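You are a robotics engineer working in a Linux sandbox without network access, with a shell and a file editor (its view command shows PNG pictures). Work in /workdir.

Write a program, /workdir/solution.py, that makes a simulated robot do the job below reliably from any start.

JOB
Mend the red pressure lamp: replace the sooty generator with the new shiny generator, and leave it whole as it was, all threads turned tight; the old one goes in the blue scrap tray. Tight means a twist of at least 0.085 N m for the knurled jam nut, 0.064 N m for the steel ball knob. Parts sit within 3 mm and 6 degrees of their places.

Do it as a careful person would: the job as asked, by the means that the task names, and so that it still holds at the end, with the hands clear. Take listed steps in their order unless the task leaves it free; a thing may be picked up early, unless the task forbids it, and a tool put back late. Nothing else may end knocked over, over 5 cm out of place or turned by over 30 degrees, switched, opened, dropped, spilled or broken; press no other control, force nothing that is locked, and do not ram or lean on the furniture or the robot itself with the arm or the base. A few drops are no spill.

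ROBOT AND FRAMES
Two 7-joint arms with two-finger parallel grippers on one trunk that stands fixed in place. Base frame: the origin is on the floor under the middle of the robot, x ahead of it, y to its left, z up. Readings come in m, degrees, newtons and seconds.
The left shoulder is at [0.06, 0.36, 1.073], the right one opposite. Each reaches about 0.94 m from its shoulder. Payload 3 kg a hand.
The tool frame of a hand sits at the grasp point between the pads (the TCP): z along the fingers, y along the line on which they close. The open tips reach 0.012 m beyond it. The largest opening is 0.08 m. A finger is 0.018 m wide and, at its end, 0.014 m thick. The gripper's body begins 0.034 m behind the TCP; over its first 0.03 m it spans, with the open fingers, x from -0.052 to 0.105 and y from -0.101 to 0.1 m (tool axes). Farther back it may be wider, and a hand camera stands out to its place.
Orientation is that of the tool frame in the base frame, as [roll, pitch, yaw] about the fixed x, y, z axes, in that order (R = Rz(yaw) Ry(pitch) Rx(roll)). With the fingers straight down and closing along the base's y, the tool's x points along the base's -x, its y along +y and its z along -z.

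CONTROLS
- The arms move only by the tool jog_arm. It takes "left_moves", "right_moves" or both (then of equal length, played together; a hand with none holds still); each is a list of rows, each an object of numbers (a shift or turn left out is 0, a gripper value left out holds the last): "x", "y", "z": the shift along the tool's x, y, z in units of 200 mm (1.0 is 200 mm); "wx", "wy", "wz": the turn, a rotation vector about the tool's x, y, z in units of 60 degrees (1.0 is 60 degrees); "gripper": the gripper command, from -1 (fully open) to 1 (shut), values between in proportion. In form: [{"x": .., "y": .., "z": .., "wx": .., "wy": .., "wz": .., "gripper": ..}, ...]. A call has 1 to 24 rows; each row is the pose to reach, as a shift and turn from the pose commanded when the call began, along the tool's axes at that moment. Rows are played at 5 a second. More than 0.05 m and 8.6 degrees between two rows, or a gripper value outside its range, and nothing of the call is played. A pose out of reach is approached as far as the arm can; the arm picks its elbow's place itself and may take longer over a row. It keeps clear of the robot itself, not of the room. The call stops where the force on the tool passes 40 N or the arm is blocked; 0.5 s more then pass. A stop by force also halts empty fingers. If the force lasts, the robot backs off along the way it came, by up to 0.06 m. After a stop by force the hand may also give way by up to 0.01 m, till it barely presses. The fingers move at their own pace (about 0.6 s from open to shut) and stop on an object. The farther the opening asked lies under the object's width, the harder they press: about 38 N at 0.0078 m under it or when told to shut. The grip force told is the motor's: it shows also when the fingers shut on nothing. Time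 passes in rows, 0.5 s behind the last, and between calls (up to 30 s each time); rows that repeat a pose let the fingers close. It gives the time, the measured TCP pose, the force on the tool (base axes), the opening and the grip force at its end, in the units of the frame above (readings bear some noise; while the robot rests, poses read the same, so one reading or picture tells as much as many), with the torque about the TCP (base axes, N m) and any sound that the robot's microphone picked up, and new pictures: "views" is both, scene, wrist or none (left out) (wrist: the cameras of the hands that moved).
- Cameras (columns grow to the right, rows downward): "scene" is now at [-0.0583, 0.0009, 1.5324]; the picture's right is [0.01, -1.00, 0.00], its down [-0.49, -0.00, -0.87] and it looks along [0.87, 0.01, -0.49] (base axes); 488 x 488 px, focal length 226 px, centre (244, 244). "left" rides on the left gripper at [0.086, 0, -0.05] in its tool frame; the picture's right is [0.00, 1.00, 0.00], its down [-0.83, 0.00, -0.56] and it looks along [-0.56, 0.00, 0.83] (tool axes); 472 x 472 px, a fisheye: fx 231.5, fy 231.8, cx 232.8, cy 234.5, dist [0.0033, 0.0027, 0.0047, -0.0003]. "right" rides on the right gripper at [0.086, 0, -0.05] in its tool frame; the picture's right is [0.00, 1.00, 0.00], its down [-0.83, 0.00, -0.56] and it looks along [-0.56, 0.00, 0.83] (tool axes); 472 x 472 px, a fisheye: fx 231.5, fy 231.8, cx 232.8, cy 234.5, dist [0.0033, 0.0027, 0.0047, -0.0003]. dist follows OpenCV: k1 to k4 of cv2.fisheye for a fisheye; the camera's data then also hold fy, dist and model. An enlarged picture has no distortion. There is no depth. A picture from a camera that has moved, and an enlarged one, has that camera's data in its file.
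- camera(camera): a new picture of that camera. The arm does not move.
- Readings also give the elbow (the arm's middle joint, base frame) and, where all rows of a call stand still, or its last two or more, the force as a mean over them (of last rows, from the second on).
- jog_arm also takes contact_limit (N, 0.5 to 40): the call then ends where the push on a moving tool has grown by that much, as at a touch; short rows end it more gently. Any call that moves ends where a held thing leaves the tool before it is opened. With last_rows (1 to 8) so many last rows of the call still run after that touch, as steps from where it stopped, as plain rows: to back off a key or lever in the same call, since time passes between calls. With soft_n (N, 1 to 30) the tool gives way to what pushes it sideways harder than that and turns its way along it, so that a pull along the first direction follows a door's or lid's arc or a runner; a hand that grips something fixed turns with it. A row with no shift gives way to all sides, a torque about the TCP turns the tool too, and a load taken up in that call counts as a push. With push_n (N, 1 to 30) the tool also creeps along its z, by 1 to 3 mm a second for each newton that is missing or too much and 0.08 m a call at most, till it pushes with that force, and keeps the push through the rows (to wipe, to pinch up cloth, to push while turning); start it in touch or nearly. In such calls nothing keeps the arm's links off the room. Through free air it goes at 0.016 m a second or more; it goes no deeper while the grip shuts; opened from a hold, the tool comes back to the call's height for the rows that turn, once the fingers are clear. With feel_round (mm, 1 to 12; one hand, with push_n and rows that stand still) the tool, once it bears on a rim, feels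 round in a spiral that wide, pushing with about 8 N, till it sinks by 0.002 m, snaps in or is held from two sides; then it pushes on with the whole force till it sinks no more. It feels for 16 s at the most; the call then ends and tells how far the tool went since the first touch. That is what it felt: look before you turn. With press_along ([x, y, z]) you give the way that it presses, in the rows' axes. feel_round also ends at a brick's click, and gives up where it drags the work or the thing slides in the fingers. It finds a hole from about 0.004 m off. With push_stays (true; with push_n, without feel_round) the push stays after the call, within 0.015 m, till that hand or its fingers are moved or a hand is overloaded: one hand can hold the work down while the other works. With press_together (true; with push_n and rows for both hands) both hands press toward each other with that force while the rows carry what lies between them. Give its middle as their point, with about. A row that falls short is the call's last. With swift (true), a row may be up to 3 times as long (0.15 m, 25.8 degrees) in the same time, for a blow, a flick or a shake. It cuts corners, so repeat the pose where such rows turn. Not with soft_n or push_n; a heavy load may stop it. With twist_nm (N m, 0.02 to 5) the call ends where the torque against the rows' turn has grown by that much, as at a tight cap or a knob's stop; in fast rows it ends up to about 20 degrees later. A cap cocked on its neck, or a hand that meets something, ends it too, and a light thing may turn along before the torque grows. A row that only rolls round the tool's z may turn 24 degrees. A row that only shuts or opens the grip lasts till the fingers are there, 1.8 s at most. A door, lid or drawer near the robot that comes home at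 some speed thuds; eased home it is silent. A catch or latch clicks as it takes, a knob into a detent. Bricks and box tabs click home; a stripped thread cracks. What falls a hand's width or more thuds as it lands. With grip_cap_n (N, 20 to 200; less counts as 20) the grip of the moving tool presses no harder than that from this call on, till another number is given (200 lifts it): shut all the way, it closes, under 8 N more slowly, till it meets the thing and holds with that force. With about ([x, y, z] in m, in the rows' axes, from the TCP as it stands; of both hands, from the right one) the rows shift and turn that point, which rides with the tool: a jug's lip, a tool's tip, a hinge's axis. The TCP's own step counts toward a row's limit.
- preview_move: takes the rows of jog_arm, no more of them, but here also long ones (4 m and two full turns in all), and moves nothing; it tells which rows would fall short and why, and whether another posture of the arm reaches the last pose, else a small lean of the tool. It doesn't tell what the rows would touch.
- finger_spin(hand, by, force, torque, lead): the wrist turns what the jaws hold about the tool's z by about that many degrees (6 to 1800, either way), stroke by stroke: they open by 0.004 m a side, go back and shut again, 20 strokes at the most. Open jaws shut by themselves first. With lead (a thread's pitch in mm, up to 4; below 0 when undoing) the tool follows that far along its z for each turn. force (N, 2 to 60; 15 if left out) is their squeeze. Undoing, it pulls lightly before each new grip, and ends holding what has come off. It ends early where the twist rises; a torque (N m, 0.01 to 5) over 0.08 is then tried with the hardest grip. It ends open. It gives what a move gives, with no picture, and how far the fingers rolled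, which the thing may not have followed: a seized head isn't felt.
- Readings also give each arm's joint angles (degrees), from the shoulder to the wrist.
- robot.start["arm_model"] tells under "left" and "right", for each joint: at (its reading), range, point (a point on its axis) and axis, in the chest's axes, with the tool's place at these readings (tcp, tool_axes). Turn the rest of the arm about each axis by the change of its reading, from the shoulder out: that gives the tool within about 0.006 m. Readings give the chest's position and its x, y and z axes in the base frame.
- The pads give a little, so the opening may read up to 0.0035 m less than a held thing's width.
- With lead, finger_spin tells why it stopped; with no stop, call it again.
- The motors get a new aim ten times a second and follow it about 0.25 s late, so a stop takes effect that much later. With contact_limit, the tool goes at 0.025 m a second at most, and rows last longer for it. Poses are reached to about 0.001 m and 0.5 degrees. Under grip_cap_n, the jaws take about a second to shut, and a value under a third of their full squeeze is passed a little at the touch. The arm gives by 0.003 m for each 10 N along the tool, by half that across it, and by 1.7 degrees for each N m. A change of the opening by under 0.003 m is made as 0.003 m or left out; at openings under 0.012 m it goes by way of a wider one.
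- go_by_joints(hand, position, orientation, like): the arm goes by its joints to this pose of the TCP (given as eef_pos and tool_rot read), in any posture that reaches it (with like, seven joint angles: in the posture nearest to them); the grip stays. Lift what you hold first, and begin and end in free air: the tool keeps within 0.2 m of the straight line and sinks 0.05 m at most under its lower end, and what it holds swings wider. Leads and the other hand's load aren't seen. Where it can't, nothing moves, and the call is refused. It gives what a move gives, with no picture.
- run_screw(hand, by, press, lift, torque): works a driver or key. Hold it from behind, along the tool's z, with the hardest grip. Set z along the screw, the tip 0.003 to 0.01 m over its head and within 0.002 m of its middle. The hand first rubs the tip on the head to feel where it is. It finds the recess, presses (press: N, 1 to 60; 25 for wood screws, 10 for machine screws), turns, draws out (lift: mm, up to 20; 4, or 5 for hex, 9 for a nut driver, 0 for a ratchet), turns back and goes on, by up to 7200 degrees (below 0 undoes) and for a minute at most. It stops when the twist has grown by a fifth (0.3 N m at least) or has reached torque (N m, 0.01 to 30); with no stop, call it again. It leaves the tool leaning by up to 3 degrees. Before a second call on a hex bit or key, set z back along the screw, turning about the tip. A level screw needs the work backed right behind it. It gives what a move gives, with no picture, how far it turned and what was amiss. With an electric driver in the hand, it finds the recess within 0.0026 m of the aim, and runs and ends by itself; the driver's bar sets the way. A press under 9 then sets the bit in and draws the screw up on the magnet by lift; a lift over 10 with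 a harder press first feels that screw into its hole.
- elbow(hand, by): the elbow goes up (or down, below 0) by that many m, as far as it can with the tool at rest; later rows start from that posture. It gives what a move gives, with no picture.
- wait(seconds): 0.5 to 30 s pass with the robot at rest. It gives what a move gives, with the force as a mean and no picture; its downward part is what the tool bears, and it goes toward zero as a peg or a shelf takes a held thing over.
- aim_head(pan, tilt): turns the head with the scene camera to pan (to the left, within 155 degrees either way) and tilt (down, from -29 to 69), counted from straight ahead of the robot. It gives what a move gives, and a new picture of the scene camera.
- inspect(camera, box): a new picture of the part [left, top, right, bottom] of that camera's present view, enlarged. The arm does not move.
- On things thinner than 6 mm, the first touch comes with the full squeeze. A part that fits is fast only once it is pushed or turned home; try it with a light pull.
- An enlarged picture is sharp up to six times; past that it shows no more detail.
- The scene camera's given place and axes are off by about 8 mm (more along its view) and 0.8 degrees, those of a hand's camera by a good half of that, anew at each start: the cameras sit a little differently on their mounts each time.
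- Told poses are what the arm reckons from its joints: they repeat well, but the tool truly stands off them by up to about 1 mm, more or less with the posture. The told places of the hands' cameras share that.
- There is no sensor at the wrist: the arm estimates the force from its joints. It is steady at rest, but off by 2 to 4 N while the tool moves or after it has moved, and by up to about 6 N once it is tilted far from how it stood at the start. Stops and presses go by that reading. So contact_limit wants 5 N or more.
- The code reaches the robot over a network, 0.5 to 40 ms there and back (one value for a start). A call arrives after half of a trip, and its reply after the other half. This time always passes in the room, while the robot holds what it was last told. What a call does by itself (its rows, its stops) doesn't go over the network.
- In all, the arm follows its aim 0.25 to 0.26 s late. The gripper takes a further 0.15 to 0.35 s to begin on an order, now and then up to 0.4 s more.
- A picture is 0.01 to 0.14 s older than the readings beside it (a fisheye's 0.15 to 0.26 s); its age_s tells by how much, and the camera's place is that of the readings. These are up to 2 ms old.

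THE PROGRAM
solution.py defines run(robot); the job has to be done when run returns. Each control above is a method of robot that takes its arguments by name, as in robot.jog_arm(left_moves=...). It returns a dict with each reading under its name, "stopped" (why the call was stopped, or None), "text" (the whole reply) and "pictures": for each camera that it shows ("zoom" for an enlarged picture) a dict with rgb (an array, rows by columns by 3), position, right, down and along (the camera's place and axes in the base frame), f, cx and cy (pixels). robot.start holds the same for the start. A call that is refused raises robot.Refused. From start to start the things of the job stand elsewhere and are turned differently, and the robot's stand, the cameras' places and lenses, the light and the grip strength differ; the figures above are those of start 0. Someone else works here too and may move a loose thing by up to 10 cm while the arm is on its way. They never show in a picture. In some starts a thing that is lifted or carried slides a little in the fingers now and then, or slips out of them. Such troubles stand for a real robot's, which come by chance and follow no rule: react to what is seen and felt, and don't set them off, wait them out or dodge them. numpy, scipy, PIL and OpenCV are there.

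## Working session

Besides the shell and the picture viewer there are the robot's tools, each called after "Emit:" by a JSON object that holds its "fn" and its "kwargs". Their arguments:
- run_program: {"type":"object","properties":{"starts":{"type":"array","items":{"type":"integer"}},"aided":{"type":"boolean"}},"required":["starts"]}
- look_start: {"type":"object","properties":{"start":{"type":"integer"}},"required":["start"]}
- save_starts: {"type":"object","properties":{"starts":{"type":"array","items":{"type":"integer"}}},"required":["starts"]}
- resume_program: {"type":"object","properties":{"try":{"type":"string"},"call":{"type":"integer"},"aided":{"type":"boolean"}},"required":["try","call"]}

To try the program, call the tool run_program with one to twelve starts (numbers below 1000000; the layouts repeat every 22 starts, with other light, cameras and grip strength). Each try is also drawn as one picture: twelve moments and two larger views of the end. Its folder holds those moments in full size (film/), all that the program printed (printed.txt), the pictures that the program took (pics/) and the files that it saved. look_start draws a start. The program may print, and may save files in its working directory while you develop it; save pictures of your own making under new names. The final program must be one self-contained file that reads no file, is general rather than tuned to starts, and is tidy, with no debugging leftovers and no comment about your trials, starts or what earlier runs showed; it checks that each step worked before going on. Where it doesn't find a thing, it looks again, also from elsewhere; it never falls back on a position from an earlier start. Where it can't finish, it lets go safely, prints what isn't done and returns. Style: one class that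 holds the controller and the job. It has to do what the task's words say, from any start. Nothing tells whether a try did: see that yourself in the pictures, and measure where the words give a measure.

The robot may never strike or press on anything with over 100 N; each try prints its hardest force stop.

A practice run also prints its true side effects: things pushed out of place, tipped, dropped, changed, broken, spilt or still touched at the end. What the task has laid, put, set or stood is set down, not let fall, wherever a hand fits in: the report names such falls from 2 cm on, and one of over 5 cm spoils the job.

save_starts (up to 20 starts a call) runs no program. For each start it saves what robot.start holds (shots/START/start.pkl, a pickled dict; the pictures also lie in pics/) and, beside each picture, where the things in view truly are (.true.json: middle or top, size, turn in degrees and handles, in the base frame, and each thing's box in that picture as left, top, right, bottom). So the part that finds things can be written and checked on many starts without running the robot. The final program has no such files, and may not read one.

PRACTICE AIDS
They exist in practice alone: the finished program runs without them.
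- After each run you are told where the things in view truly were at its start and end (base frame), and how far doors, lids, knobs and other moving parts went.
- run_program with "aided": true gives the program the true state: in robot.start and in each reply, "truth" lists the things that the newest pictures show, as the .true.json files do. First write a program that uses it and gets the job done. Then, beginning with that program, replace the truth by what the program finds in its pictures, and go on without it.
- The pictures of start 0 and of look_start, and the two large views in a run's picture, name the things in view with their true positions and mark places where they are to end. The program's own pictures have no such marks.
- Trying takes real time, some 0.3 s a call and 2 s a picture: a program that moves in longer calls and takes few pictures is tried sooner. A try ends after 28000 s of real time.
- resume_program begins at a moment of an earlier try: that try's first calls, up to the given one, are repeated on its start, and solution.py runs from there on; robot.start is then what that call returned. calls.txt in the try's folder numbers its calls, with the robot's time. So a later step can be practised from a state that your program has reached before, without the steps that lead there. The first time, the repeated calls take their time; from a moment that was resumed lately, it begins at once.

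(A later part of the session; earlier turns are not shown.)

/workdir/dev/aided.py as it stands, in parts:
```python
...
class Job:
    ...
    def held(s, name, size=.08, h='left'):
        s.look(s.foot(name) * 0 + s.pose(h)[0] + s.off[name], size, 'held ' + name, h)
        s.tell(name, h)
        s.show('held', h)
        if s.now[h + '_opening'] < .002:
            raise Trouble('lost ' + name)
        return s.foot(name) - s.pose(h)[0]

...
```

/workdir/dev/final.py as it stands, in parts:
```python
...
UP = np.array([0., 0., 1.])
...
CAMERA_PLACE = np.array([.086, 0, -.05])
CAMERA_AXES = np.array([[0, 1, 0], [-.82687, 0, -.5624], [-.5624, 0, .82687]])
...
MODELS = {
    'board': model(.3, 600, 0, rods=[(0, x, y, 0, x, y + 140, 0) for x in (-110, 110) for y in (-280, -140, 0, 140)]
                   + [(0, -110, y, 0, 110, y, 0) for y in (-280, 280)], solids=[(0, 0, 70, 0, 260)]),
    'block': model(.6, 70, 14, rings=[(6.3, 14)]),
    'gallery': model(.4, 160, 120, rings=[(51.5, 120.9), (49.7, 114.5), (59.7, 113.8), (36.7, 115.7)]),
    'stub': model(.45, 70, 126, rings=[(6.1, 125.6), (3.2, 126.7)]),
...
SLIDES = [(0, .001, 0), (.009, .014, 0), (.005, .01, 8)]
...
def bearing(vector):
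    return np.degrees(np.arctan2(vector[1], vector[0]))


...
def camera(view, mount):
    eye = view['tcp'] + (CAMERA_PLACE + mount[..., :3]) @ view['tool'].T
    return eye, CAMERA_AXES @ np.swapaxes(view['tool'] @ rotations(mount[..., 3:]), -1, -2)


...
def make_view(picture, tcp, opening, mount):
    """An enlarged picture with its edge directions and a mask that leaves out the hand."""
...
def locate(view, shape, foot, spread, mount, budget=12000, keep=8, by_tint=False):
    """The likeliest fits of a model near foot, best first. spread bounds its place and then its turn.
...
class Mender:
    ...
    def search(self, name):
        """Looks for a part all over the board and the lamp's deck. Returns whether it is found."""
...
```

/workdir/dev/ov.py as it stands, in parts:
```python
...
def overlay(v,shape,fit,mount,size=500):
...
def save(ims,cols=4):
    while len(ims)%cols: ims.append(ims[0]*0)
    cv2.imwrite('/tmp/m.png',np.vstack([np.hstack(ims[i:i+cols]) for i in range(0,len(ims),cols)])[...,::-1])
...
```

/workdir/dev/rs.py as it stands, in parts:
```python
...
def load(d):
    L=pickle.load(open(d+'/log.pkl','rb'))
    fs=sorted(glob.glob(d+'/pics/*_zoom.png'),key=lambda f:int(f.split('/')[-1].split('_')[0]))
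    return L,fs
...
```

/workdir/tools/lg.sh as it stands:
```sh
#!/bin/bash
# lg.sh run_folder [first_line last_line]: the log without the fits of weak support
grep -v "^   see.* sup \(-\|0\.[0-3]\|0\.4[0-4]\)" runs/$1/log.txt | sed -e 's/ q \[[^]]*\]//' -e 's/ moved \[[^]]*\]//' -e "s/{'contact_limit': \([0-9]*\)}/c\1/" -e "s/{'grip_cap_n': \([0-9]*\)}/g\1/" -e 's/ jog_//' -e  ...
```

```bash
cd /workdir; cp dev/final.py solution.py; ls runs/050_start48/pics | grep zoom.png | awk -F_ '$1>=525' | tr '\n' ' '; echo; cat runs/050_start48/pics/565_zoom.json; cat tools/mont.py; sed -n 620,707p runs/050_start48/calls.txt | awk '{printf "%s:%s:%s ",$1,$2,$4}'
```

```text
530_zoom.png 537_zoom.png 538_zoom.png 545_zoom.png 553_zoom.png 557_zoom.png 558_zoom.png 566_zoom.png 571_zoom.png 580_zoom.png 583_zoom.png 590_zoom.png 593_zoom.png 601_zoom.png 606_zoom.png 607_zoom.png 620_zoom.png 623_zoom.png 640_zoom.png 646_zoom.png 647_zoom.png 655_zoom.png 656_zoom.png 663_zoom.png 664_zoom.png 676_zoom.png 681_zoom.png 682_zoom.png 683_zoom.png 684_zoom.png 685_zoom.png 686_zoom.png 687_zoom.png 688_zoom.png 689_zoom.png 690_zoom.png 691_zoom.png 692_zoom.png 693_zoom.png 697_zoom.png 698_zoom.png 700_zoom.png 701_zoom.png 702_zoom.png 703_zoom.png 704_zoom.png 705_zoom.png 706_zoom.png 707_zoom.png 708_zoom.png 709_zoom.png 710_zoom.png 714_zoom.png 715_zoom.png 716_zoom.png 717_zoom.png 718_zoom.png 719_zoom.png 720_zoom.png 721_zoom.png 722_zoom.png 723_zoom.png 724_zoom.png 725_zoom.png 726_zoom.png 730_zoom.png 731_zoom.png 732_zoom.png 733_zoom.png 734_zoom.png 735_zoom.png 736_zoom.png 737_zoom.png 738_zoom.png 739_zoom.png 740_zoom.png 741_zoom.png 742_zoom.png 
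import sys
from PIL import Image
out=sys.argv[1]; cols=int(sys.argv[2]); fs=sys.argv[3:]
S=488
if fs[0].isdigit(): S=int(fs[0]); fs=fs[1:]
rows=(len(fs)+cols-1)//cols
W=Image.new('RGB',(S*cols,S*rows))
for i,f in enumerate(fs):
    im=Image.open(f).convert("RGB"); im=im.rotate(180) if __import__("os").environ.get("ROT") else im; s=S/max(im.size); im=im.resize((int(im.size[0]*s),int(im.size[1]*s)),Image.LANCZOS)
    W.paste(im,(S*(i%cols),S*(i//cols)))
W.save(out)
620:1105.5:jog_arm 621:1107.6:jog_arm 622:1109.0:jog_arm 623:1109.7:jog_arm 624:1110.7:wait 625:1110.7:inspect 626:1111.5:inspect 627:1112.3:jog_arm 628:1113.8:jog_arm 629:1115.6:jog_arm 630:1118.9:jog_arm 631:1122.2:jog_arm 632:1125.5:jog_arm 633:1127.6:jog_arm 634:1128.3:jog_arm 635:1129.0:jog_arm 636:1130.2:jog_arm 637:1131.2:wait 638:1131.2:inspect 639:1132.6:jog_arm 640:1136.9:jog_arm 641:1137.6:jog_arm 642:1138.6:wait 643:1138.6:inspect 644:1139.4:inspect 645:1143.9:inspect 646:1144.5:inspect 647:1145.1:inspect 648:1145.7:inspect 649:1150.5:inspect 650:1151.3:inspect 651:1152.0:inspect 652:1152.8:inspect 653:1155.2:inspect 654:1155.5:inspect 655:1155.7:inspect 656:1158.3:jog_arm 657:1159.0:jog_arm 658:1160.0:wait 659:1160.0:inspect 660:1160.7:inspect 661:1164.2:inspect 662:1164.9:inspect 663:1165.7:inspect 664:1166.3:inspect 665:1170.5:inspect 666:1171.2:inspect 667:1171.9:inspect 668:1172.4:inspect 669:1176.9:inspect 670:1177.4:inspect 671:1177.9:inspect 672:1180.1:jog_arm 673:1180.8:jog_arm 674:1181.8:wait 675:1181.8:inspect 676:1182.5:inspect 677:1186.1:inspect 678:1186.7:inspect 679:1187.1:inspect 680:1187.7:inspect 681:1192.2:inspect 682:1192.9:inspect 683:1193.6:inspect 684:1194.3:inspect 685:1197.0:inspect 686:1197.7:inspect 687:1198.5:inspect 688:1201.7:jog_arm 689:1202.4:jog_arm 690:1203.4:wait 691:1203.4:inspect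 692:1204.1:inspect 693:1206.4:inspect 694:1206.9:inspect 695:1207.4:inspect 696:1207.8:inspect 697:1212.5:inspect 698:1213.3:inspect 699:1214.0:inspect 700:1214.7:inspect 701:1216.9:inspect 702:1217.2:inspect 703:1217.4:inspect 704:1218.9:jog_arm 705:1219.6:jog_arm 706:1221.7:jog_arm 707:1222.4:jog_arm cat: runs/050_start48/pics/565_zoom.json: No such file or directory
```

```bash
cd /workdir; P=runs/050_start48/pics; python3 tools/mont.py /tmp/m.png 5 300 $(for n in 557 558 566 571 580 583 590 593 601 606 607 620 623 640 646 647 655 656 663 664 676 681 682 697 714; do echo $P/${n}_zoom.png; done); python3 - <<'E'
import json
for n in (557,558,566,571,580,583,590,593,601,606,607,620,623,640,646,647,655,656,663,664,676,681):
    j=json.load(open(f'/workdir/runs/050_start48/pics/{n}_zoom.json'))
    print(n,[round(x,3) for x in j['position']], j.get('time_s'))
print(j.keys())
E
```

```text
557 [0.54, 0.114, 1.111] None
558 [0.54, 0.114, 1.111] None
566 [0.54, 0.114, 1.103] None
571 [0.623, 0.271, 1.061] None
580 [0.624, 0.271, 1.046] None
583 [0.62, 0.27, 1.061] None
590 [0.619, 0.27, 1.016] None
593 [0.611, 0.27, 1.06] None
601 [0.608, 0.27, 1.154] None
606 [0.567, 0.113, 1.151] None
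607 [0.567, 0.113, 1.151] None
620 [0.568, 0.112, 1.19] None
623 [0.565, 0.123, 1.17] None
640 [0.563, 0.124, 1.155] None
646 [0.579, 0.114, 1.174] None
647 [0.579, 0.114, 1.173] None
655 [0.577, 0.112, 1.173] None
656 [0.577, 0.112, 1.173] None
663 [0.578, 0.113, 1.174] None
664 [0.578, 0.113, 1.174] None
676 [0.575, 0.113, 1.204] None
681 [0.606, 0.103, 1.24] None
dict_keys(['position', 'right', 'down', 'along', 'f', 'cx', 'cy', 'age_s'])
```

View /tmp/m.png

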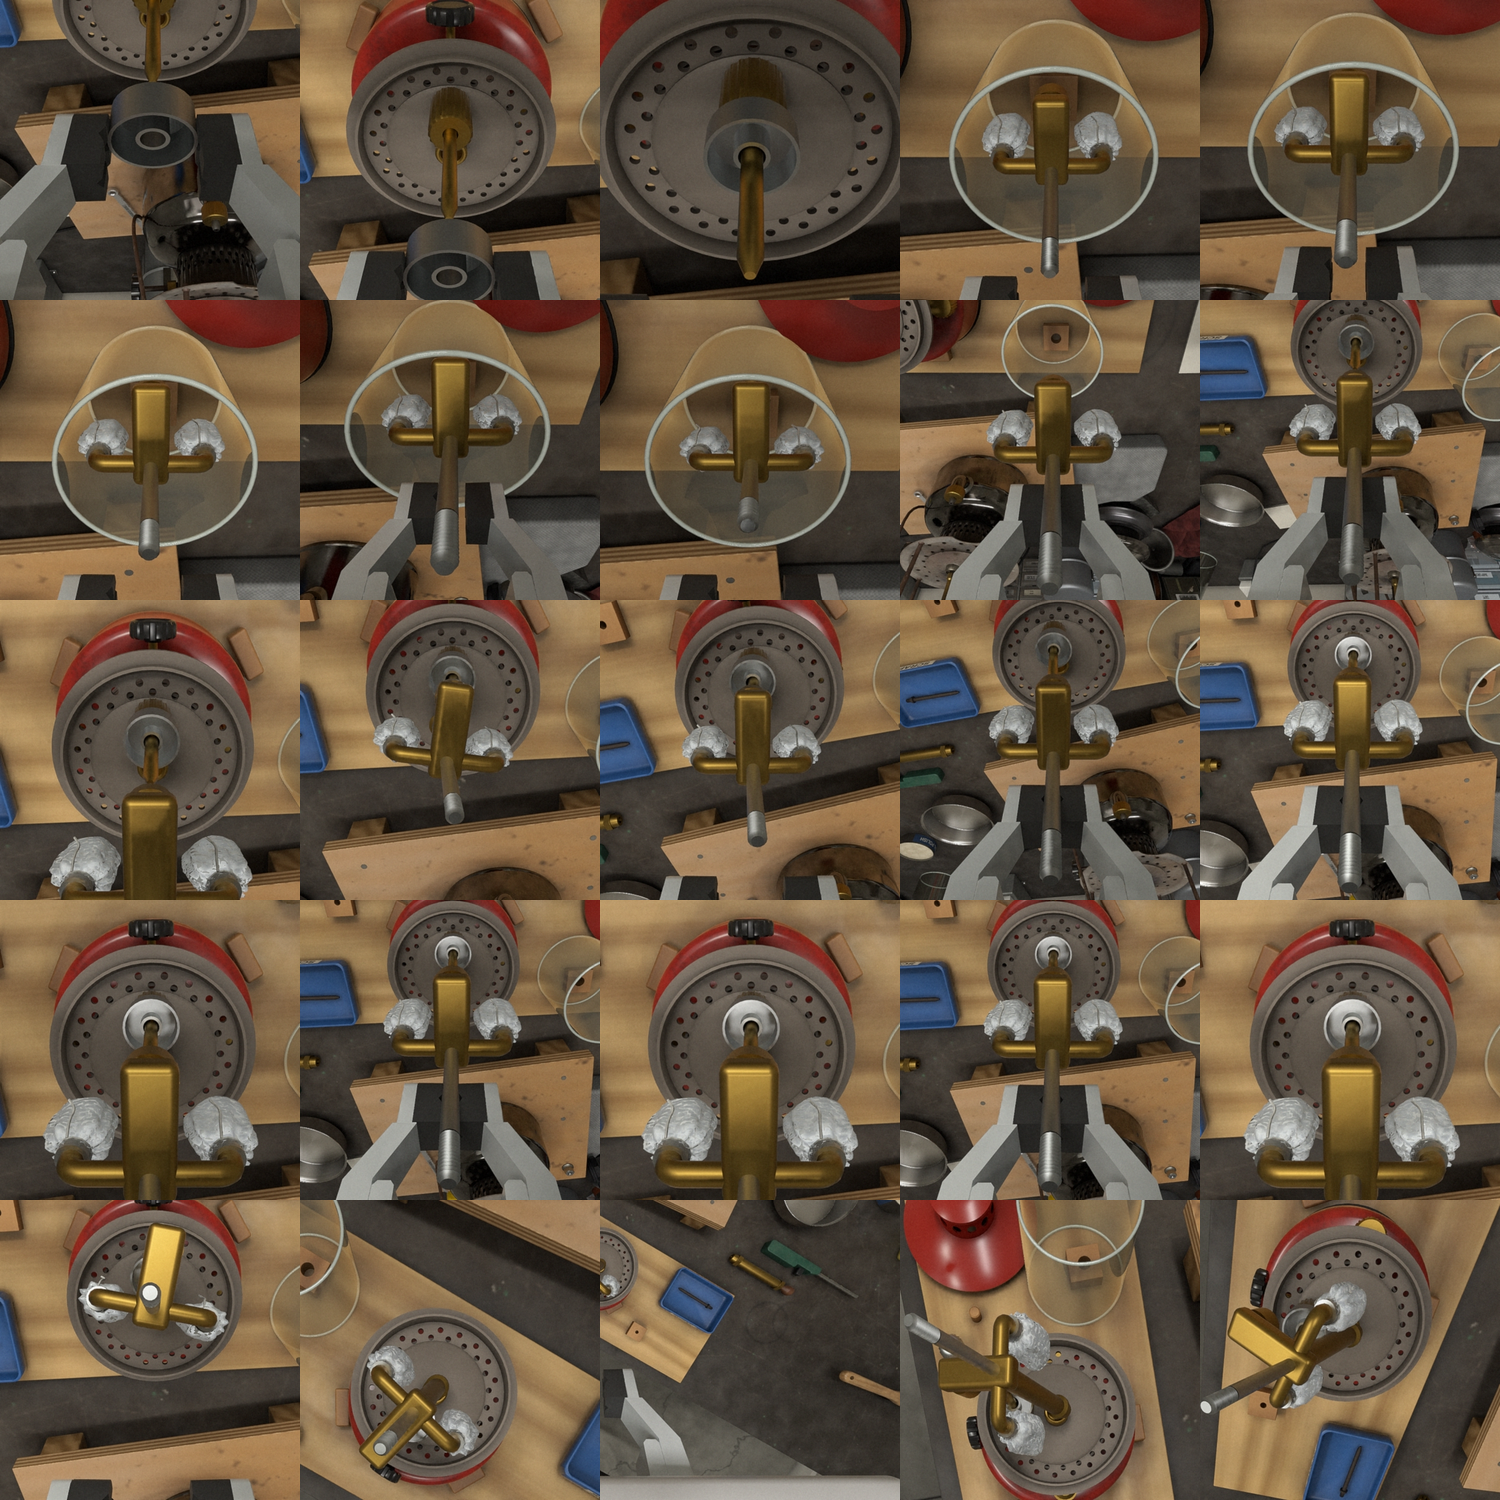

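```bash
cd /workdir; P=runs/050_start46/pics; ls $P | grep zoom.png | awk -F_ '$1>=560' | sed 's/_zoom.png//' | tr '\n' ' '; echo; python3 - <<'E'
import json,glob
fs=sorted(glob.glob('/workdir/runs/050_start46/pics/*_zoom.json'),key=lambda f:int(f.split('/')[-1].split('_')[0]))
for f in fs:
    n=int(f.split('/')[-1].split('_')[0])
    if 560<n<800:
        j=json.load(open(f)); print(n,[round(x*1000) for x in j['position']],end=' | ')
E
echo; grep -n "=====" runs/051_start46/log.txt; tools/lg.sh 051_start46 590 680 | grep -A45 "fit the burner"
```

```text
560 566 567 572 576 577 582 586 587 592 596 597 602 606 607 613 617 618 623 628 633 634 639 643 644 649 653 654 659 663 664 670 674 675 680 684 685 690 695 700 701 706 710 711 716 720 721 726 731 732 737 741 742 747 751 752 757 762 767 768 778 782 791 795 796 803 808 818 821 829 833 841 848 856 860 861 872 
566 [669, 114, 1170] | 567 [669, 114, 1170] | 572 [669, 115, 1147] | 576 [670, 114, 1170] | 577 [670, 114, 1170] | 582 [670, 114, 1148] | 586 [669, 113, 1170] | 587 [669, 113, 1170] | 592 [671, 114, 1148] | 596 [670, 113, 1170] | 597 [670, 113, 1170] | 602 [668, 114, 1147] | 606 [669, 114, 1169] | 607 [669, 114, 1169] | 613 [670, 115, 1148] | 617 [670, 114, 1170] | 618 [670, 114, 1170] | 623 [670, 113, 1148] | 628 [671, 111, 1170] | 633 [670, 111, 1170] | 634 [670, 111, 1170] | 639 [669, 110, 1148] | 643 [670, 109, 1171] | 644 [670, 109, 1171] | 649 [669, 110, 1148] | 653 [669, 111, 1170] | 654 [669, 111, 1170] | 659 [670, 110, 1148] | 663 [670, 111, 1169] | 664 [670, 111, 1169] | 670 [668, 110, 1148] | 674 [669, 110, 1169] | 675 [669, 110, 1169] | 680 [669, 112, 1147] | 684 [669, 111, 1170] | 685 [669, 111, 1170] | 690 [669, 109, 1147] | 695 [668, 108, 1167] | 700 [670, 111, 1168] | 701 [670, 111, 1168] | 706 [670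, 111, 1147] | 710 [671, 111, 1168] | 711 [671, 111, 1168] | 716 [670, 112, 1148] | 720 [670, 112, 1167] | 721 [670, 112, 1167] | 726 [669, 112, 1148] | 731 [670, 111, 1166] | 732 [670, 111, 1166] | 737 [668, 112, 1147] | 741 [670, 110, 1166] | 742 [670, 110, 1166] | 747 [670, 112, 1148] | 751 [671, 112, 1167] | 752 [671, 112, 1167] | 757 [669, 109, 1147] | 762 [679, 110, 1171] | 767 [674, 111, 1172] | 768 [674, 111, 1172] | 778 [670, 113, 1194] | 782 [807, 326, 1085] | 791 [807, 326, 1316] | 795 [744, 160, 1178] | 796 [744, 160, 1178] | 
1:===== find the lamp call 0 cpu 1
23:===== take off the knob call 31 cpu 11
51:===== take off the hood call 58 cpu 12
76:===== see how the lamp is turned call 82 cpu 13
81:===== take off the globe call 87 cpu 13
107:===== pull the burner call 112 cpu 14
144:===== take off the cup call 147 cpu 17
171:===== unscrew the jam nut call 174 cpu 19
288:===== scrap the sooty generator call 291 cpu 20
314:===== fit the new generator call 319 cpu 20
339:===== tighten the jam nut call 343 cpu 21
479:===== fit the cup call 495 cpu 24
504:===== fit the burner call 519 cpu 25
535:===== fit the globe call 548 cpu 30
560:===== fit the hood call 572 cpu 30
588:===== tighten the knob call 599 cpu 31
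```

```bash
cd /workdir; P=runs/050_start46/pics; tools/lg.sh 051_start46 400 640 | grep -A32 "fit the burner"; python3 tools/mont.py /tmp/m.png 4 380 $(for n in 552 560 566 567 572 582 695 762 767 768 778; do ls $P/${n}_zoom.png 2>/dev/null; done); ls $P | grep zoom.png | awk -F_ '$1>=535 && $1<562' | tr '\n' ' '
```

```text
===== fit the burner call 519 cpu 25
520 979.3 l 2  [-28, -0, 290] -3 F [1, -2, 0] op 37.2 0 
521 980.8 l 5  [53, 160, 290] -1 F [1, -1, 1] op 20.1 0 
522 982.0 l 3  [55, 159, 178] -1 F [1, 0, 0] op 20.1 0 
   see 524 pic 74 burner  [55, 160, 3] sup 0.76  yaw -1.4 err [0, 0, -0] true yaw -1.0 tilt 0
525 984.5 l 1  [55, 159, 165] -2 F [1, 0, 0] op 20.1 0 
526 986.2 l 1 c7 [55, 160, 133] -1 F [1, -1, 0] op 20.1 0 
527 987.0 l 1  [55, 160, 134] -2 F [1, -1, 0] op 20.1 0 
528 988.1 l 1 g200 [55, 160, 134] -2 F [2, -1, 0] op 5.6 34 
529 990.0 l 7 c12 [54, 159, 164] -1 F [1, -1, -1] op 5.6 33 
530 992.3 l 8  [55, 159, 271] -1 F [0, -1, -2] op 5.6 33 
   see 532 pic 75 burner held [55, 160, 140] sup 0.75  yaw -0.7 err [0, 0, 0] true yaw -1.0 tilt 0
   see 532 pic 75 burner held [55, 160, 139] sup 0.74  yaw -0.6 err [1, 0, -0] true yaw -1.0 tilt 0
   see 532 pic 75 burner held [55, 160, 140] sup 0.73  yaw -0.6 err [1, 0, -0] true yaw -1.0 tilt 0
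533 996.6 l 7  [30, 25, 273] -4 F [0, -1, 0] op 5.6 33 
534 997.7 l 3  [-1, -3, 271] -4 F [0, 0, -2] op 5.6 33 
535 998.4 l 1 c8 [-1, -4, 272] -4 F [2, -1, -2] op 5.6 33 
   see 537 pic 76 burner held [-1, -4, 141] sup 0.62  yaw -3.3 err [-0, -0, 0] true yaw -3.0 tilt 0
   see 537 pic 76 burner held [-1, -4, 141] sup 0.62  yaw -3.2 err [-0, -0, 0] true yaw -3.0 tilt 0
   see 537 pic 76 burner held [0, -4, 140] sup 0.68  yaw -3.1 err [2, -0, -0] true yaw -3.0 tilt 0
   see 538 pic 77 gallery  [-1, -3, 0] sup 0.63   err [-0, -0, -0] true yaw -3.0 tilt 0
539 1001.5 l 1 c10 [-1, -2, 271] -4 F [3, -1, 0] op 5.6 32 
540 1003.0 l 5 c6 [-1, -3, 253] -4 F [0, -2, -1] op 5.6 33 
541 1004.7 l 8 c5 [-1, -3, 245] -4 F [1, 0, 0] op 5.6 33 STOP 6 (left hand): the force on the tool changed by as much as was asked; the commanded pose
542 1008.0 l 14 {'push_n': 26} [-0, -3, 244] -4 F [2, 0, 25] op 5.6 33 
   !! 542 heard: snap
543 1009.4 l 1 g200 [-0, -3, 243] -4 F [1, 0, 0] op 19.5 0 
544 1010.9 l 1  [-1, -3, 266] -4 F [1, 0, -1] op 19.5 0 
545 1011.7 l 1  [-1, -3, 263] -4 F [1, 0, -1] op 19.5 0 
546 1013.0 l 3  [-1, -2, 308] -4 F [1, -1, -1] op 19.5 0 
   see 548 pic 78 burner  [-1, -3, 113] sup 0.70  yaw -3.8 err [0, -0, -0] true yaw -4.0 tilt 0
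===== fit the globe call 548 cpu 30
549 1019.4 l 20  [31, 199, 311] -150 F [1, -1, -1] op 11.5 0 
538_zoom.png 539_zoom.png 546_zoom.png 551_zoom.png 560_zoom.png 
```

View /tmp/m.png

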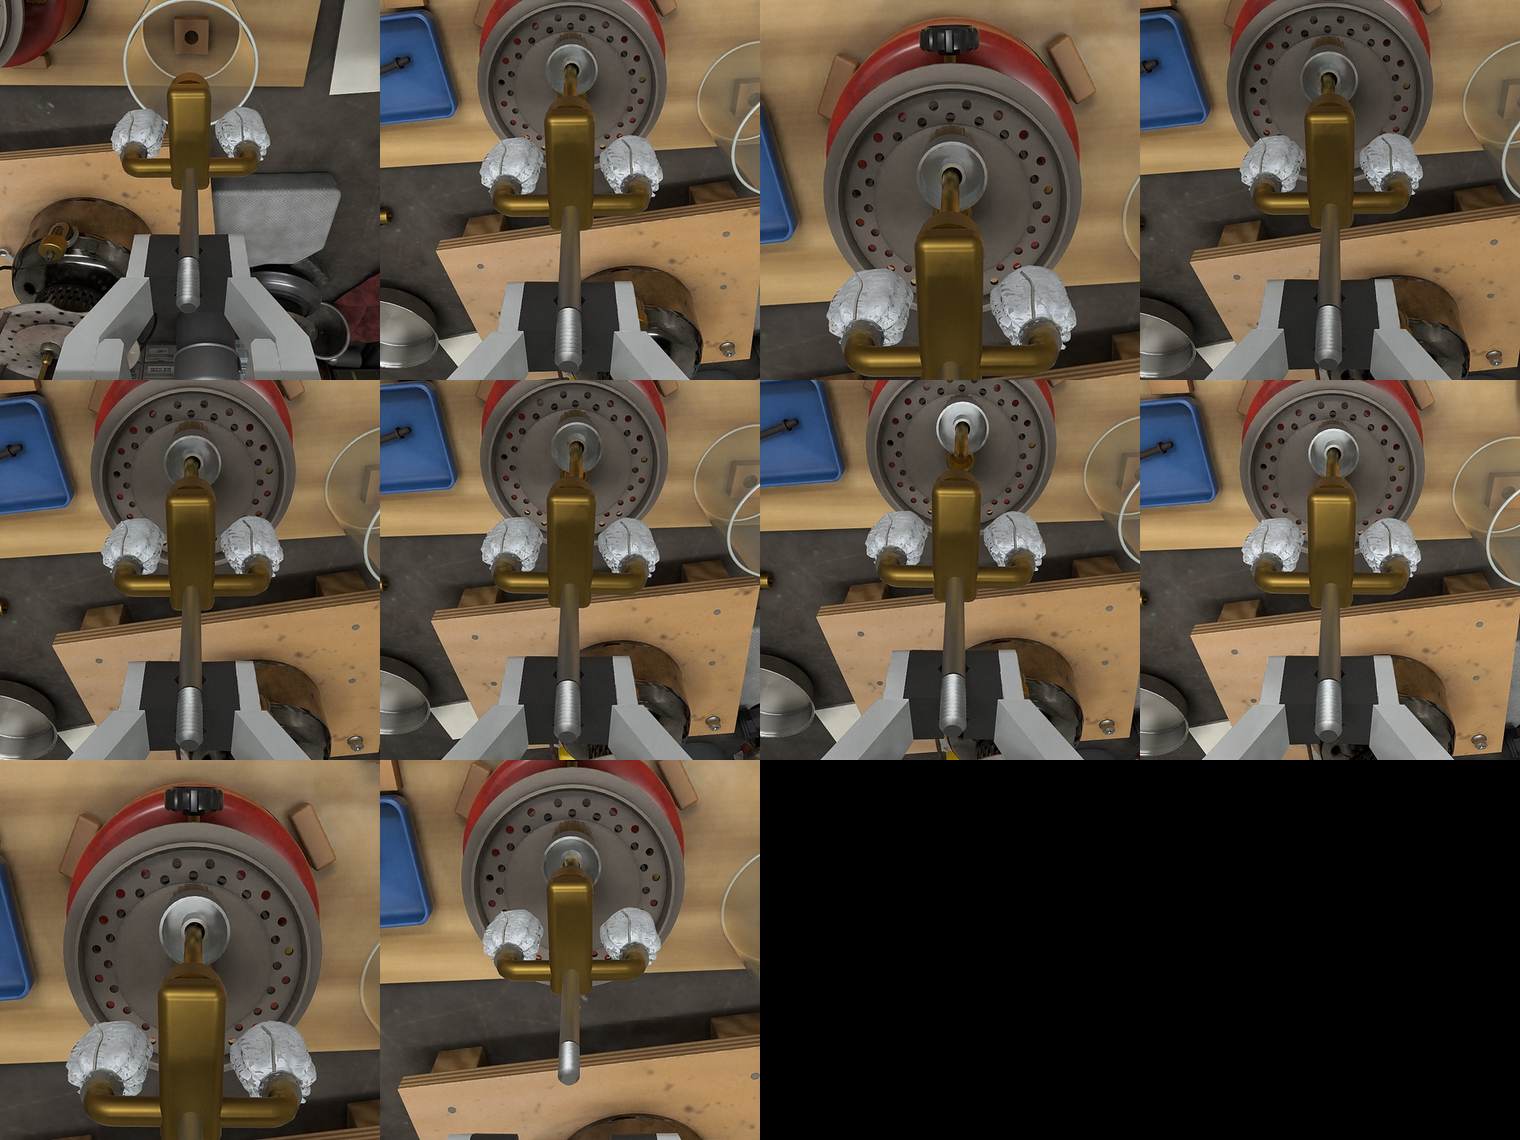

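```bash
cd /workdir; sed -n 515,560p runs/050_start46/calls.txt | awk '{printf "%s:%s:%s ",$1,$2,$4}'; cat > solution.py <<'E'
def run(robot):
    s=robot.start
    print(s['left_eef_pos'],s['left_tool_rot'],s['left_opening'])
    r=robot.camera(camera='left')
    for t in r['truth']:
        if any(w in t['name'] for w in ('burner','fount','generator','cup')): print(t)
E
```

```text
515:976.7:jog_arm 516:977.7:wait 517:977.7:inspect 518:979.2:jog_arm 519:981.0:jog_arm 520:981.7:jog_arm 521:982.8:jog_arm 522:984.7:jog_arm 523:986.8:jog_arm 524:987.8:wait 525:987.8:inspect 526:989.9:jog_arm 527:991.8:jog_arm 528:993.0:jog_arm 529:993.7:jog_arm 530:994.7:wait 531:994.7:inspect 532:995.6:inspect 533:996.4:jog_arm 534:997.9:jog_arm 535:999.4:jog_arm 536:1000.4:wait 537:1000.4:inspect 538:1002.4:jog_arm 539:1003.2:jog_arm 540:1004.2:wait 541:1004.2:inspect 542:1005.4:inspect 543:1006.1:jog_arm 544:1007.7:jog_arm 545:1009.4:jog_arm 546:1010.4:wait 547:1010.4:inspect 548:1012.3:jog_arm 549:1013.0:jog_arm 550:1014.0:wait 551:1014.0:inspect 552:1014.9:inspect 553:1015.8:jog_arm 554:1017.3:jog_arm 555:1019.0:jog_arm 556:1020.0:wait 557:1020.0:inspect 558:1022.0:jog_arm 559:1022.7:jog_arm 560:1023.8:wait 
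```

Emit:
{"fn": "resume_program", "kwargs": {"try": "050_start46", "call": 535, "aided": true}}

```text
start 46: the program ran to its end; ended at 999 s after 1 calls; force stops 0; side effects: rl burner is still touched; picture: runs/052_start46/film.png
truly, at the start (base frame, m): shiny generator middle [0.695, -0.025, 0.877], turned -90.0 degrees; preheater cup middle [0.728, 0.11, 0.984], turned -90.0 degrees; dusty glass globe middle [0.755, 0.11, 0.995], turned -90.0 degrees; red enamel hood middle [0.755, 0.11, 1.064], turned -90.0 degrees; knurled jam nut middle [0.728, 0.11, 0.963], turned -90.0 degrees; tarnished burner middle [0.742, 0.11, 1.024], turned -90.0 degrees; steel ball knob middle [0.755, 0.11, 1.103], turned -90.0 degrees; sooty generator middle [0.728, 0.11, 0.989], turned -90.0 degrees; scrap top [0.761, -0.067, 0.836], turned 92.0 degrees
truly, at the end (base frame, m): shiny generator middle [0.727, 0.108, 0.989], turned -93.0 degrees; preheater cup middle [0.727, 0.109, 0.984], turned -93.0 degrees; dusty glass globe middle [0.81, 0.27, 0.882], turned -97.0 degrees; red enamel hood middle [0.707, 0.33, 0.858], turned -115.0 degrees; knurled jam nut middle [0.727, 0.108, 0.963], turned 43.0 degrees; tarnished burner middle [0.738, 0.109, 1.034], turned -94.0 degrees; steel ball knob middle [0.666, 0.214, 0.843], turned -165.0 degrees; sooty generator middle [0.764, -0.075, 0.84], turned -161.0 degrees; scrap top [0.762, -0.067, 0.836], turned 92.0 degrees; red lamp fount middle [0.754, 0.107, 0.896], turned -93.0 degrees; repair board middle [0.755, 0.11, 0.833], turned -90.0 degrees; looped generator tube middle [1.03, 0.146, 1.069], turned -90.0 degrees; lantern mantle middle [1.051, 0.13, 1.088], turned -90.0 degrees;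 blue scrap tray middle [0.762, -0.067, 0.843], turned 92.0 degrees; fuel valve wheel middle [1.054, 0.073, 0.989], turned to 0.0 degrees (shut 0.0, open 180.0); lantern bail middle [1.07, 0.108, 1.003], turned to -0.0 degrees (shut 0.0, open 160.0)
truly, parts that move: fuel valve wheel turns from 0 (shut) to 180 (open) degrees: 0 at the start, 0 to 0 on the way, 0 at the end; lantern bail turns from 0 (shut) to 160 (open) degrees: -0 at the start, -0 to -0 on the way, -0 at the end
[0.7556, 0.1073, 1.0979] [179.7, 0.4, 175.4] 0.0053
{'name': 'shiny generator', 'centre': [0.727, 0.108, 0.989], 'size': [0.01, 0.01, 0.082], 'yaw': -93.0, 'tilt': 0, 'foot_top_z': [0.948, 1.03]}
{'name': 'preheater cup', 'centre': [0.727, 0.109, 0.984], 'size': [0.026, 0.025, 0.013], 'yaw': -93.0, 'tilt': 0, 'foot_top_z': [0.978, 0.991]}
{'name': 'tarnished burner', 'centre': [0.738, 0.109, 1.034], 'size': [0.075, 0.046, 0.158], 'yaw': -94.0, 'tilt': 5, 'foot_top_z': [0.953, 1.114]}
{'name': 'sooty generator', 'centre': [0.764, -0.075, 0.84], 'size': [0.01, 0.01, 0.082], 'yaw': -161.0, 'tilt': 92, 'foot_top_z': [0.832, 0.849]}
{'name': 'red lamp fount', 'centre': [0.754, 0.107, 0.896], 'size': [0.14, 0.141, 0.124], 'yaw': -93.0, 'tilt': 0, 'foot_top_z': [0.834, 0.958]}
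{'name': 'looped generator tube', 'centre': [1.03, 0.146, 1.069], 'size': [0.011, 0.03, 0.1], 'yaw': -90.0, 'tilt': 0, 'foot_top_z': [1.019, 1.119]}
```

```bash
cd /workdir; cp dev/final.py solution.py; cat dev/rs.py | head -40; ls runs/*/log.pkl | wc -l; python3 - <<'E'
import glob,pickle,sys
sys.path.insert(0,'/workdir/dev')
for f in sorted(glob.glob('/workdir/runs/0[3-5]*/log.pkl')):
    try: L=pickle.load(open(f,'rb'))
    except Exception as e: print(f,'ERR'); continue
    b=[x for x in L['fits'] if x['name']=='burner' and x['held']]
    if b: print(f.split('/')[-2],len({x['pic'] for x in b}),sum(x['true'] is not None for x in b)>0,end=' | ')
E
grep -h "burner held" runs/*/log.txt | grep -v "tilt 0" | grep tilt | head -30 | cut -c1-200
```

```text
import sys,pickle,json,glob,time
sys.path.insert(0,'/workdir/dev')
import numpy as np, cv2, final as F
from final import *
def load(d):
    L=pickle.load(open(d+'/log.pkl','rb'))
    fs=sorted(glob.glob(d+'/pics/*_zoom.png'),key=lambda f:int(f.split('/')[-1].split('_')[0]))
    return L,fs
def view(L,fs,pic):
    r=next(f for f in L['fits'] if f['pic']==pic)
    j=json.load(open(fs[pic-1][:-3]+'json')); j['rgb']=cv2.imread(fs[pic-1])[...,::-1].copy()
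    return make_view(j,r['tcp'],r['op'],r['mount'])
def job(L,what):
    class R: start=dict(left_tool_rot=[180,0,180],right_tool_rot=[180,0,180])
    j=Mender(R); vars(j).update([s for s in L['states'] if what in s['what']][0]['state']); return j
if __name__=='__main__':
    L,fs=load('runs/041_start18'); j=job(L,'tighten the jam')
    j.fallen['nut']=np.eye(3)
    for pic in (50,55,60,69):
        v=view(L,fs,pic); j.look=lambda *a:v
        t=time.process_time(); _,fits=j.sight('nut',j.on_board(0,-.06,0),.13,80000); tubes=j.tubes('nut')
        print(pic,'cpu %.1f'%(time.process_time()-t),[(np.round((f.middle-j.board)*1000).astype(int).tolist(),round(lean(f.turn)),round(bearing(f.turn[:,2])),round(float(f.support),2)) for f in fits if gap(f.middle[None],tubes)>0 and has_tint(v,MODELS['nut'],f,j.mount)][:4])
    for pic in (51,56,61,71):
        v=view(L,fs,pic); j.look=lambda *a:v
        t=time.process_time(); _,fits=j.sight('nut',j.on_board(-.025,-.115,0),.008)
        print(pic,'cpu %.1f'%(time.process_time()-t),[(np.round((f.middle-j.board)*1000).astype(int).tolist(),round(lean(f.turn)),round(bearing(f.turn[:,2])),round(float(f.support),2)) for f in fits][:5])
78
   see 145 pic 29 burner held [55.9, 159.5, 53.2] sup 0.78 moved [0.2, -0.2, 0.1] yaw -0.7 err [1.3, -1.8, 0.8] true yaw 0.0 tilt 1
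   see 145 pic 29 burner held [55.9, 159.5, 53.2] sup 0.78 moved [0.2, -0.2, 7.1] yaw -0.7 err [1.3, -1.8, 0.8] true yaw 0.0 tilt 1
   see 554 pic 87 burner held [54.1, 160.1, 140.5] sup 0.74 moved [-0.6, -0.2, -0.2] yaw 0.3 err [0.4, -0.1, 1.3] true yaw 1.0 tilt 1
   see 554 pic 87 burner held [55.1, 160.1, 139.1] sup 0.75 moved [0.5, -0.2, 5.4] yaw 0.6 err [1.5, -0.1, -0.1] true yaw 1.0 tilt 1
   see 555 pic 87 burner held [54.2, 160.2, 140.7] sup 0.69 moved [0.0, -0.1, -0.1] yaw -0.7 err [0.5, -0.7, 0.5] true yaw -1.0 tilt 1
   see 555 pic 87 burner held [54.8, 160.2, 139.9] sup 0.74 moved [0.7, -0.1, 6.1] yaw -0.4 err [1.1, -0.7, -0.3] true yaw -1.0 tilt 1
   see 556 pic 87 burner held [53.8, 159.3, 141.5] sup 0.69 moved [-0.7, -0.1, -0.2] yaw 0.0 err [-1.9, 0.1, 1.7] true yaw 0.0 tilt 1
   see 556 pic 87 burner held [54.6, 159.3, 140.6] sup 0.70 moved [0.1, -0.1, 5.9] yaw 0.3 err [-1.1, 0.1, 0.8] true yaw 0.0 tilt 1
   see 133 pic 28 burner held [-1.4, 1.3, 140.8] sup 0.60  moved [-0.2, 0.2, -0.1] yaw 0.5 err [0.1, 1.3, 0.6] true yaw 1.0 tilt 1
   see 133 pic 28 burner held [-0.9, 1.3, 140.3] sup 0.60  moved [0.2, 0.2, 6.5] yaw 0.5 err [0.6, 1.3, 0.1] true yaw 1.0 tilt 1
   see 138 pic 29 burner held [54.4, 161.2, 52.8] sup 0.73  moved [0.2, 0.0, 0.0] yaw -0.1 err [-1.1, 0.4, -0.4] true yaw 0.0 tilt 1
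   see 138 pic 29 burner held [54.6, 161.2, 52.6] sup 0.75  moved [0.3, -0.0, 6.8] yaw -0.1 err [-1.0, 0.4, -0.6] true yaw 0.0 tilt 1
   see 146 pic 30 burner held [-1.1, 0.1, 140.8] sup 0.65  moved [-0.7, -0.0, -0.2] yaw -0.3 err [-0.7, 0.1, -0.2] true yaw 0.0 tilt 1
   see 146 pic 30 burner held [-0.3, 0.1, 140.0] sup 0.66  moved [0.1, 0.0, 6.0] yaw -0.4 err [0.1, 0.1, -1.1] true yaw 0.0 tilt 1
   see 138 pic 29 burner held [56.1, 160.1, 53.0] sup 0.73  moved [0.3, -0.1, 0.0] yaw -0.2 err [1.4, 1.5, 0.4] true yaw -1.0 tilt 1
   see 138 pic 29 burner held [56.1, 160.1, 52.9] sup 0.73  moved [0.4, -0.1, 7.0] yaw -0.3 err [1.4, 1.4, 0.3] true yaw -1.0 tilt 1
   see 540 pic 77 burner held [-0.0, -4.4, 141.0] sup 0.54  moved [-0.2, -0.0, -0.1] yaw -2.0 err [0.4, -0.1, -0.3] true yaw -2.0 tilt 1
   see 540 pic 77 burner held [0.5, -4.4, 140.4] sup 0.59  moved [0.3, -0.0, 6.3] yaw -2.0 err [1.0, -0.1, -0.9] true yaw -2.0 tilt 1
   see 540 pic 77 burner held [15.2, -5.1, 145.0] sup 0.63  moved [15.0, -0.7, 8.9] yaw -2.2 err [15.6, -0.8, 3.7] true yaw -2.0 tilt 1
   see 139 pic 29 burner held [53.7, 160.3, 51.8] sup 0.75  moved [0.1, -0.1, 0.0] yaw -0.4 err [0.4, -0.2, 0.5] true yaw 0.0 tilt 1
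   see 139 pic 29 burner held [53.9, 160.3, 51.6] sup 0.75  moved [0.3, -0.1, 6.8] yaw -0.4 err [0.5, -0.3, 0.3] true yaw 0.0 tilt 1
   see 139 pic 29 burner held [54.3, 160.3, 51.6] sup 0.75  moved [0.7, -0.1, 4.9] yaw -0.4 err [1.0, -0.2, 0.4] true yaw 0.0 tilt 1
   see 532 pic 75 burner held [55.4, 160.0, 141.0] sup 0.79  moved [0.0, 0.0, -0.1] yaw -0.2 err [0.1, 0.5, 0.8] true yaw 0.0 tilt 1
   see 532 pic 75 burner held [55.9, 160.0, 140.5] sup 0.80  moved [0.5, 0.0, 6.4] yaw -0.1 err [0.6, 0.5, 0.3] true yaw 0.0 tilt 1
   see 532 pic 75 burner held [56.5, 160.0, 140.5] sup 0.80  moved [1.1, 0.0, 4.4] yaw -0.1 err [1.2, 0.5, 0.3] true yaw 0.0 tilt 1
   see 139 pic 29 burner held [55.0, 159.1, 52.9] sup 0.72  moved [0.1, 0.1, 0.0] yaw 0.1 err [1.6, -0.4, -0.9] true yaw 1.0 tilt 1
   see 139 pic 29 burner held [55.2, 159.2, 52.7] sup 0.72  moved [0.3, 0.2, 6.9] yaw 0.2 err [1.7, -0.4, -1.1] true yaw 1.0 tilt 1
   see 139 pic 29 burner held [56.6, 159.2, 52.4] sup 0.78  moved [1.6, 0.2, 4.5] yaw 0.0 err [3.1, -0.4, -1.4] true yaw 1.0 tilt 1
   see 529 pic 75 burner held [-0.8, -3.8, 140.8] sup 0.46  moved [0.6, -0.4, 0.1] yaw -3.6 err [-0.2, 0.3, -0.3] true yaw -3.0 tilt 1
   see 529 pic 75 burner held [-1.2, -3.4, 140.3] sup 0.53  moved [0.2, 0.1, 6.7] yaw -2.5 err [-0.6, 0.8, -0.8] true yaw -3.0 tilt 1Traceback (most recent call last):
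  File "<stdin>", line 6, in <module>
TypeError: list indices must be integers or slices, not str
```

```bash
cd /workdir; cat dev/ov.py; cat > dev/bh.py <<'E'
import sys,pickle,json,glob,re
sys.path.insert(0,'/workdir/dev')
import numpy as np, cv2
from final import *
# collect pictures of the held burner
out=[]
for f in sorted(glob.glob('/workdir/runs/0[3-5]*/log.pkl')):
    d=f[:-8]
    L=pickle.load(open(f,'rb'))
    if not isinstance(L,dict) or not L['fits']: continue
    if not L['states'] or L['states'][0]['n']!=0: continue
    fs=sorted(glob.glob(d+'/pics/*_zoom.png'),key=lambda f:int(f.split('/')[-1].split('_')[0]))
    log=open(d+'/log.txt').read()
    seen=set()
    for x in L['fits']:
        if x['name']=='burner' and x['held'] and x['pic'] not in seen and 'turn' in x:
            seen.add(x['pic'])
            m=re.search(r'pic %d burner held.* tilt (\d+)'%x['pic'],log)
            out.append(dict(run=d.split('/')[-1],pic=x['pic'],file=fs[x['pic']-1],tcp=x['tcp'],op=x['op'],mount=x['mount'],guess=x['guess'],turn=x['turn'],true=x['true'],tilt=int(m.group(1)) if m else None))
pickle.dump(out,open('/workdir/dev/bh.pkl','wb'))
print(len(out),len({o['run'] for o in out}),sum(o['true'] is not None for o in out),[(o['run'],o['pic'],o['tilt']) for o in out if o['tilt'] and o['tilt']>1])
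E
OMP_NUM_THREADS=1 python3 dev/bh.py; grep -l "\[15.2, -5.1, 145.0\]" runs/*/log.txt
```

```text
from rs import *
def overlay(v,shape,fit,mount,size=500):
    px,n,w,sh=drawn(v,dict(shape,turn=fit.turn),np.r_[fit.foot,0,0,0,mount][None])
    px,n,w=px[0],n[0],w[0]; ok=w>.5
    seen=sample(v['edges'],px[None])[0]; m=seen[:,0]*(n[:,0]**2-n[:,1]**2)+seen[:,1]*2*n[:,0]*n[:,1]
    c=px[ok].mean(0); h=np.abs(px[ok]-c).max()*1.4; k=size/(2*h)
    im=cv2.warpAffine(v['rgb'],np.array([[k,0,k*(h-c[0])],[0,k,k*(h-c[1])]]),(size,size),flags=cv2.INTER_CUBIC)
    for p,mm in zip(px[ok],m[ok]): cv2.circle(im,tuple(np.round((p-c+h)*k).astype(int).tolist()),2,(0,255,0) if mm>.5 else (255,0,255) if mm<0 else (0,128,255),-1)
    cv2.putText(im,'%.2f'%fit.support,(5,20),0,.7,(255,255,255),2)
    return im
def save(ims,cols=4):
    while len(ims)%cols: ims.append(ims[0]*0)
    cv2.imwrite('/tmp/m.png',np.vstack([np.hstack(ims[i:i+cols]) for i in range(0,len(ims),cols)])[...,::-1])
if __name__=='__main__':
    L,fs=load('runs/041_start18'); j=job(L,'tighten the jam'); j.fallen['nut']=np.eye(3); ims=[]
    for pic in (51,56,61,71):
        v=view(L,fs,pic); j.look=lambda *a:v
        _,fits=j.sight('nut',j.on_board(-.025,-.115,0),.008)
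        f=next(f for f in fits if abs(bearing(f.turn[:,2])-56)<5)
        ims.append(overlay(v,MODELS['nut'],f,j.mount,400))
    save(ims)
166 42 112 []
runs/045_start1/log.txt
```

```bash
cd /workdir; cat > dev/bh2.py <<'E'
from ov import *
D=pickle.load(open('/workdir/dev/bh.pkl','rb'))
def vw(o):
    j=json.load(open(o['file'][:-3]+'json')); j['rgb']=cv2.imread(o['file'])[...,::-1].copy()
    return make_view(j,o['tcp'],o['op'],o['mount'])
def extra(run,ref,ns):
    m=next(o['mount'] for o in D if o['run']==ref); r=[]
    for n in ns:
        f=f'/workdir/runs/{run}/pics/{n}_zoom.png'; j=json.load(open(f[:-3]+'json'))
        tool=Rotation.from_matrix(np.array([j[a] for a in ('right','down','along')]).T@CAMERA_AXES).as_matrix()
        tcp=np.array(j['position'])-tool@CAMERA_PLACE
        turn=tool@np.diag([-1.,1,-1])
        r.append(dict(run=run,pic=n,file=f,tcp=tcp,op=.0055,mount=m,guess=tcp-.131*turn[:,2],turn=turn,true=None,tilt=None))
    return r
X=extra('050_start46','051_start46',[560,566,572,576,582,695,762,767])+extra('050_start48','051_start48',[601,606,640,646,655,663])
def fits(o,shape=None,slides=SLIDES):
    v=vw(o); yaw=bearing(o['turn'][:,0])
    shape=dict(shape or MODELS['burner'],turn=o['turn'],yaw=yaw,middle=.131)
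    return v,shape,[locate(v,shape,o['guess']-drop*UP,[.002,.002,span,0,tip,5],o['mount'])[0] for drop,span,tip in slides]
def tip(o,f):
    z=o['turn'].T@f.turn[:,2]; return np.degrees(np.arctan2(z[0],z[2]))
def line(o,fs):
    return '%s %d '%(o['run'],o['pic'])+' | '.join('%.2f %s %.1f'%(f.support,np.round(o['turn'].T@(f.foot-o['guess'])*1000,1).tolist(),tip(o,f)) for f in fs)
if __name__=='__main__':
    ims=[]
    for o in X+[o for o in D if o['run']=='045_start1']:
        v,shape,fs=fits(o); print(line(o,fs))
        if o['pic'] in (566,77): ims+=[overlay(v,shape,f,o['mount'],700) for f in fs[1:]]
    save(ims,2)
E
cd dev; OMP_NUM_THREADS=1 python3 bh2.py
```

```text
050_start46 560 0.14 [0.4, 1.2, 0.1] 0.0 | 0.69 [-0.5, -0.0, -17.7] 0.0 | 0.68 [14.8, 0.1, -14.6] -6.5
050_start46 566 0.25 [1.2, -1.6, 0.2] -0.0 | 0.71 [0.4, 0.1, -12.4] 0.0 | 0.67 [1.6, -0.4, -14.2] -0.8
050_start46 572 0.24 [0.1, 0.2, -0.0] -0.0 | 0.67 [0.3, 0.1, -12.0] 0.0 | 0.68 [2.1, 0.2, -10.6] -1.1
050_start46 576 0.20 [0.3, -2.1, 0.1] 0.0 | 0.71 [-0.2, 0.1, -13.2] 0.0 | 0.73 [0.6, 0.1, -12.0] -0.2
050_start46 582 0.25 [-1.4, -0.4, -0.2] 0.0 | 0.67 [-0.6, 0.1, -17.2] 0.0 | 0.63 [-16.0, -0.1, -11.4] 6.8
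050_start46 695 0.22 [-1.1, 0.3, -0.2] -0.0 | 0.74 [-0.1, -0.2, -12.6] -0.0 | 0.76 [10.5, 0.1, -15.6] -4.9
050_start46 762 0.20 [0.1, 0.9, 0.0] 0.0 | 0.60 [-0.4, -0.2, -15.3] 0.0 | 0.67 [5.9, -0.3, -14.4] -2.6
050_start46 767 0.27 [-1.5, 0.6, -0.3] -0.0 | 0.68 [0.7, -0.3, -18.4] -0.0 | 0.71 [1.7, 0.1, -11.6] -0.5
050_start48 601 0.55 [1.3, 0.2, 0.3] -0.0 | 0.59 [0.4, -0.1, 1.9] 0.0 | 0.72 [6.1, -0.0, 0.8] -2.7
050_start48 606 0.49 [1.3, 0.3, 0.3] -0.0 | 0.51 [0.2, -0.2, 2.0] 0.0 | 0.66 [9.0, 0.1, -0.4] -3.9
050_start48 640 0.42 [-0.1, 0.3, -0.1] 0.0 | 0.47 [0.6, 0.2, -1.0] 0.0 | 0.67 [21.2, 0.1, -5.4] -9.2
050_start48 646 0.43 [-0.1, -0.1, -0.0] -0.0 | 0.48 [0.8, 0.1, -1.0] -0.0 | 0.67 [15.4, -0.3, -5.4] -6.3
050_start48 655 0.39 [0.0, 0.0, -0.0] -0.0 | 0.48 [0.2, -0.0, -7.6] 0.0 | 0.65 [17.8, -0.2, -5.0] -7.3
050_start48 663 0.40 [-0.5, 0.5, -0.1] -0.0 | 0.49 [0.4, 0.3, -0.5] 0.0 | 0.66 [13.9, 0.1, -0.5] -6.0
045_start1 28 0.59 [-0.2, -0.4, -0.0] -0.0 | 0.59 [0.1, -0.4, -0.4] -0.0 | 0.63 [16.7, -0.4, 3.8] -7.2
045_start1 29 0.77 [0.2, -0.0, 0.1] -0.0 | 0.77 [0.3, -0.0, 0.0] -0.0 | 0.78 [0.7, -0.0, 0.1] -0.3
045_start1 76 0.75 [-0.3, -0.1, -0.1] 0.0 | 0.74 [0.3, -0.1, -0.8] 0.0 | 0.73 [0.6, -0.1, -0.7] -0.2
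045_start1 77 0.54 [-0.2, -0.0, -0.1] 0.0 | 0.60 [0.7, -0.0, -1.0] -0.0 | 0.63 [15.1, -0.2, 3.9] -6.5
```

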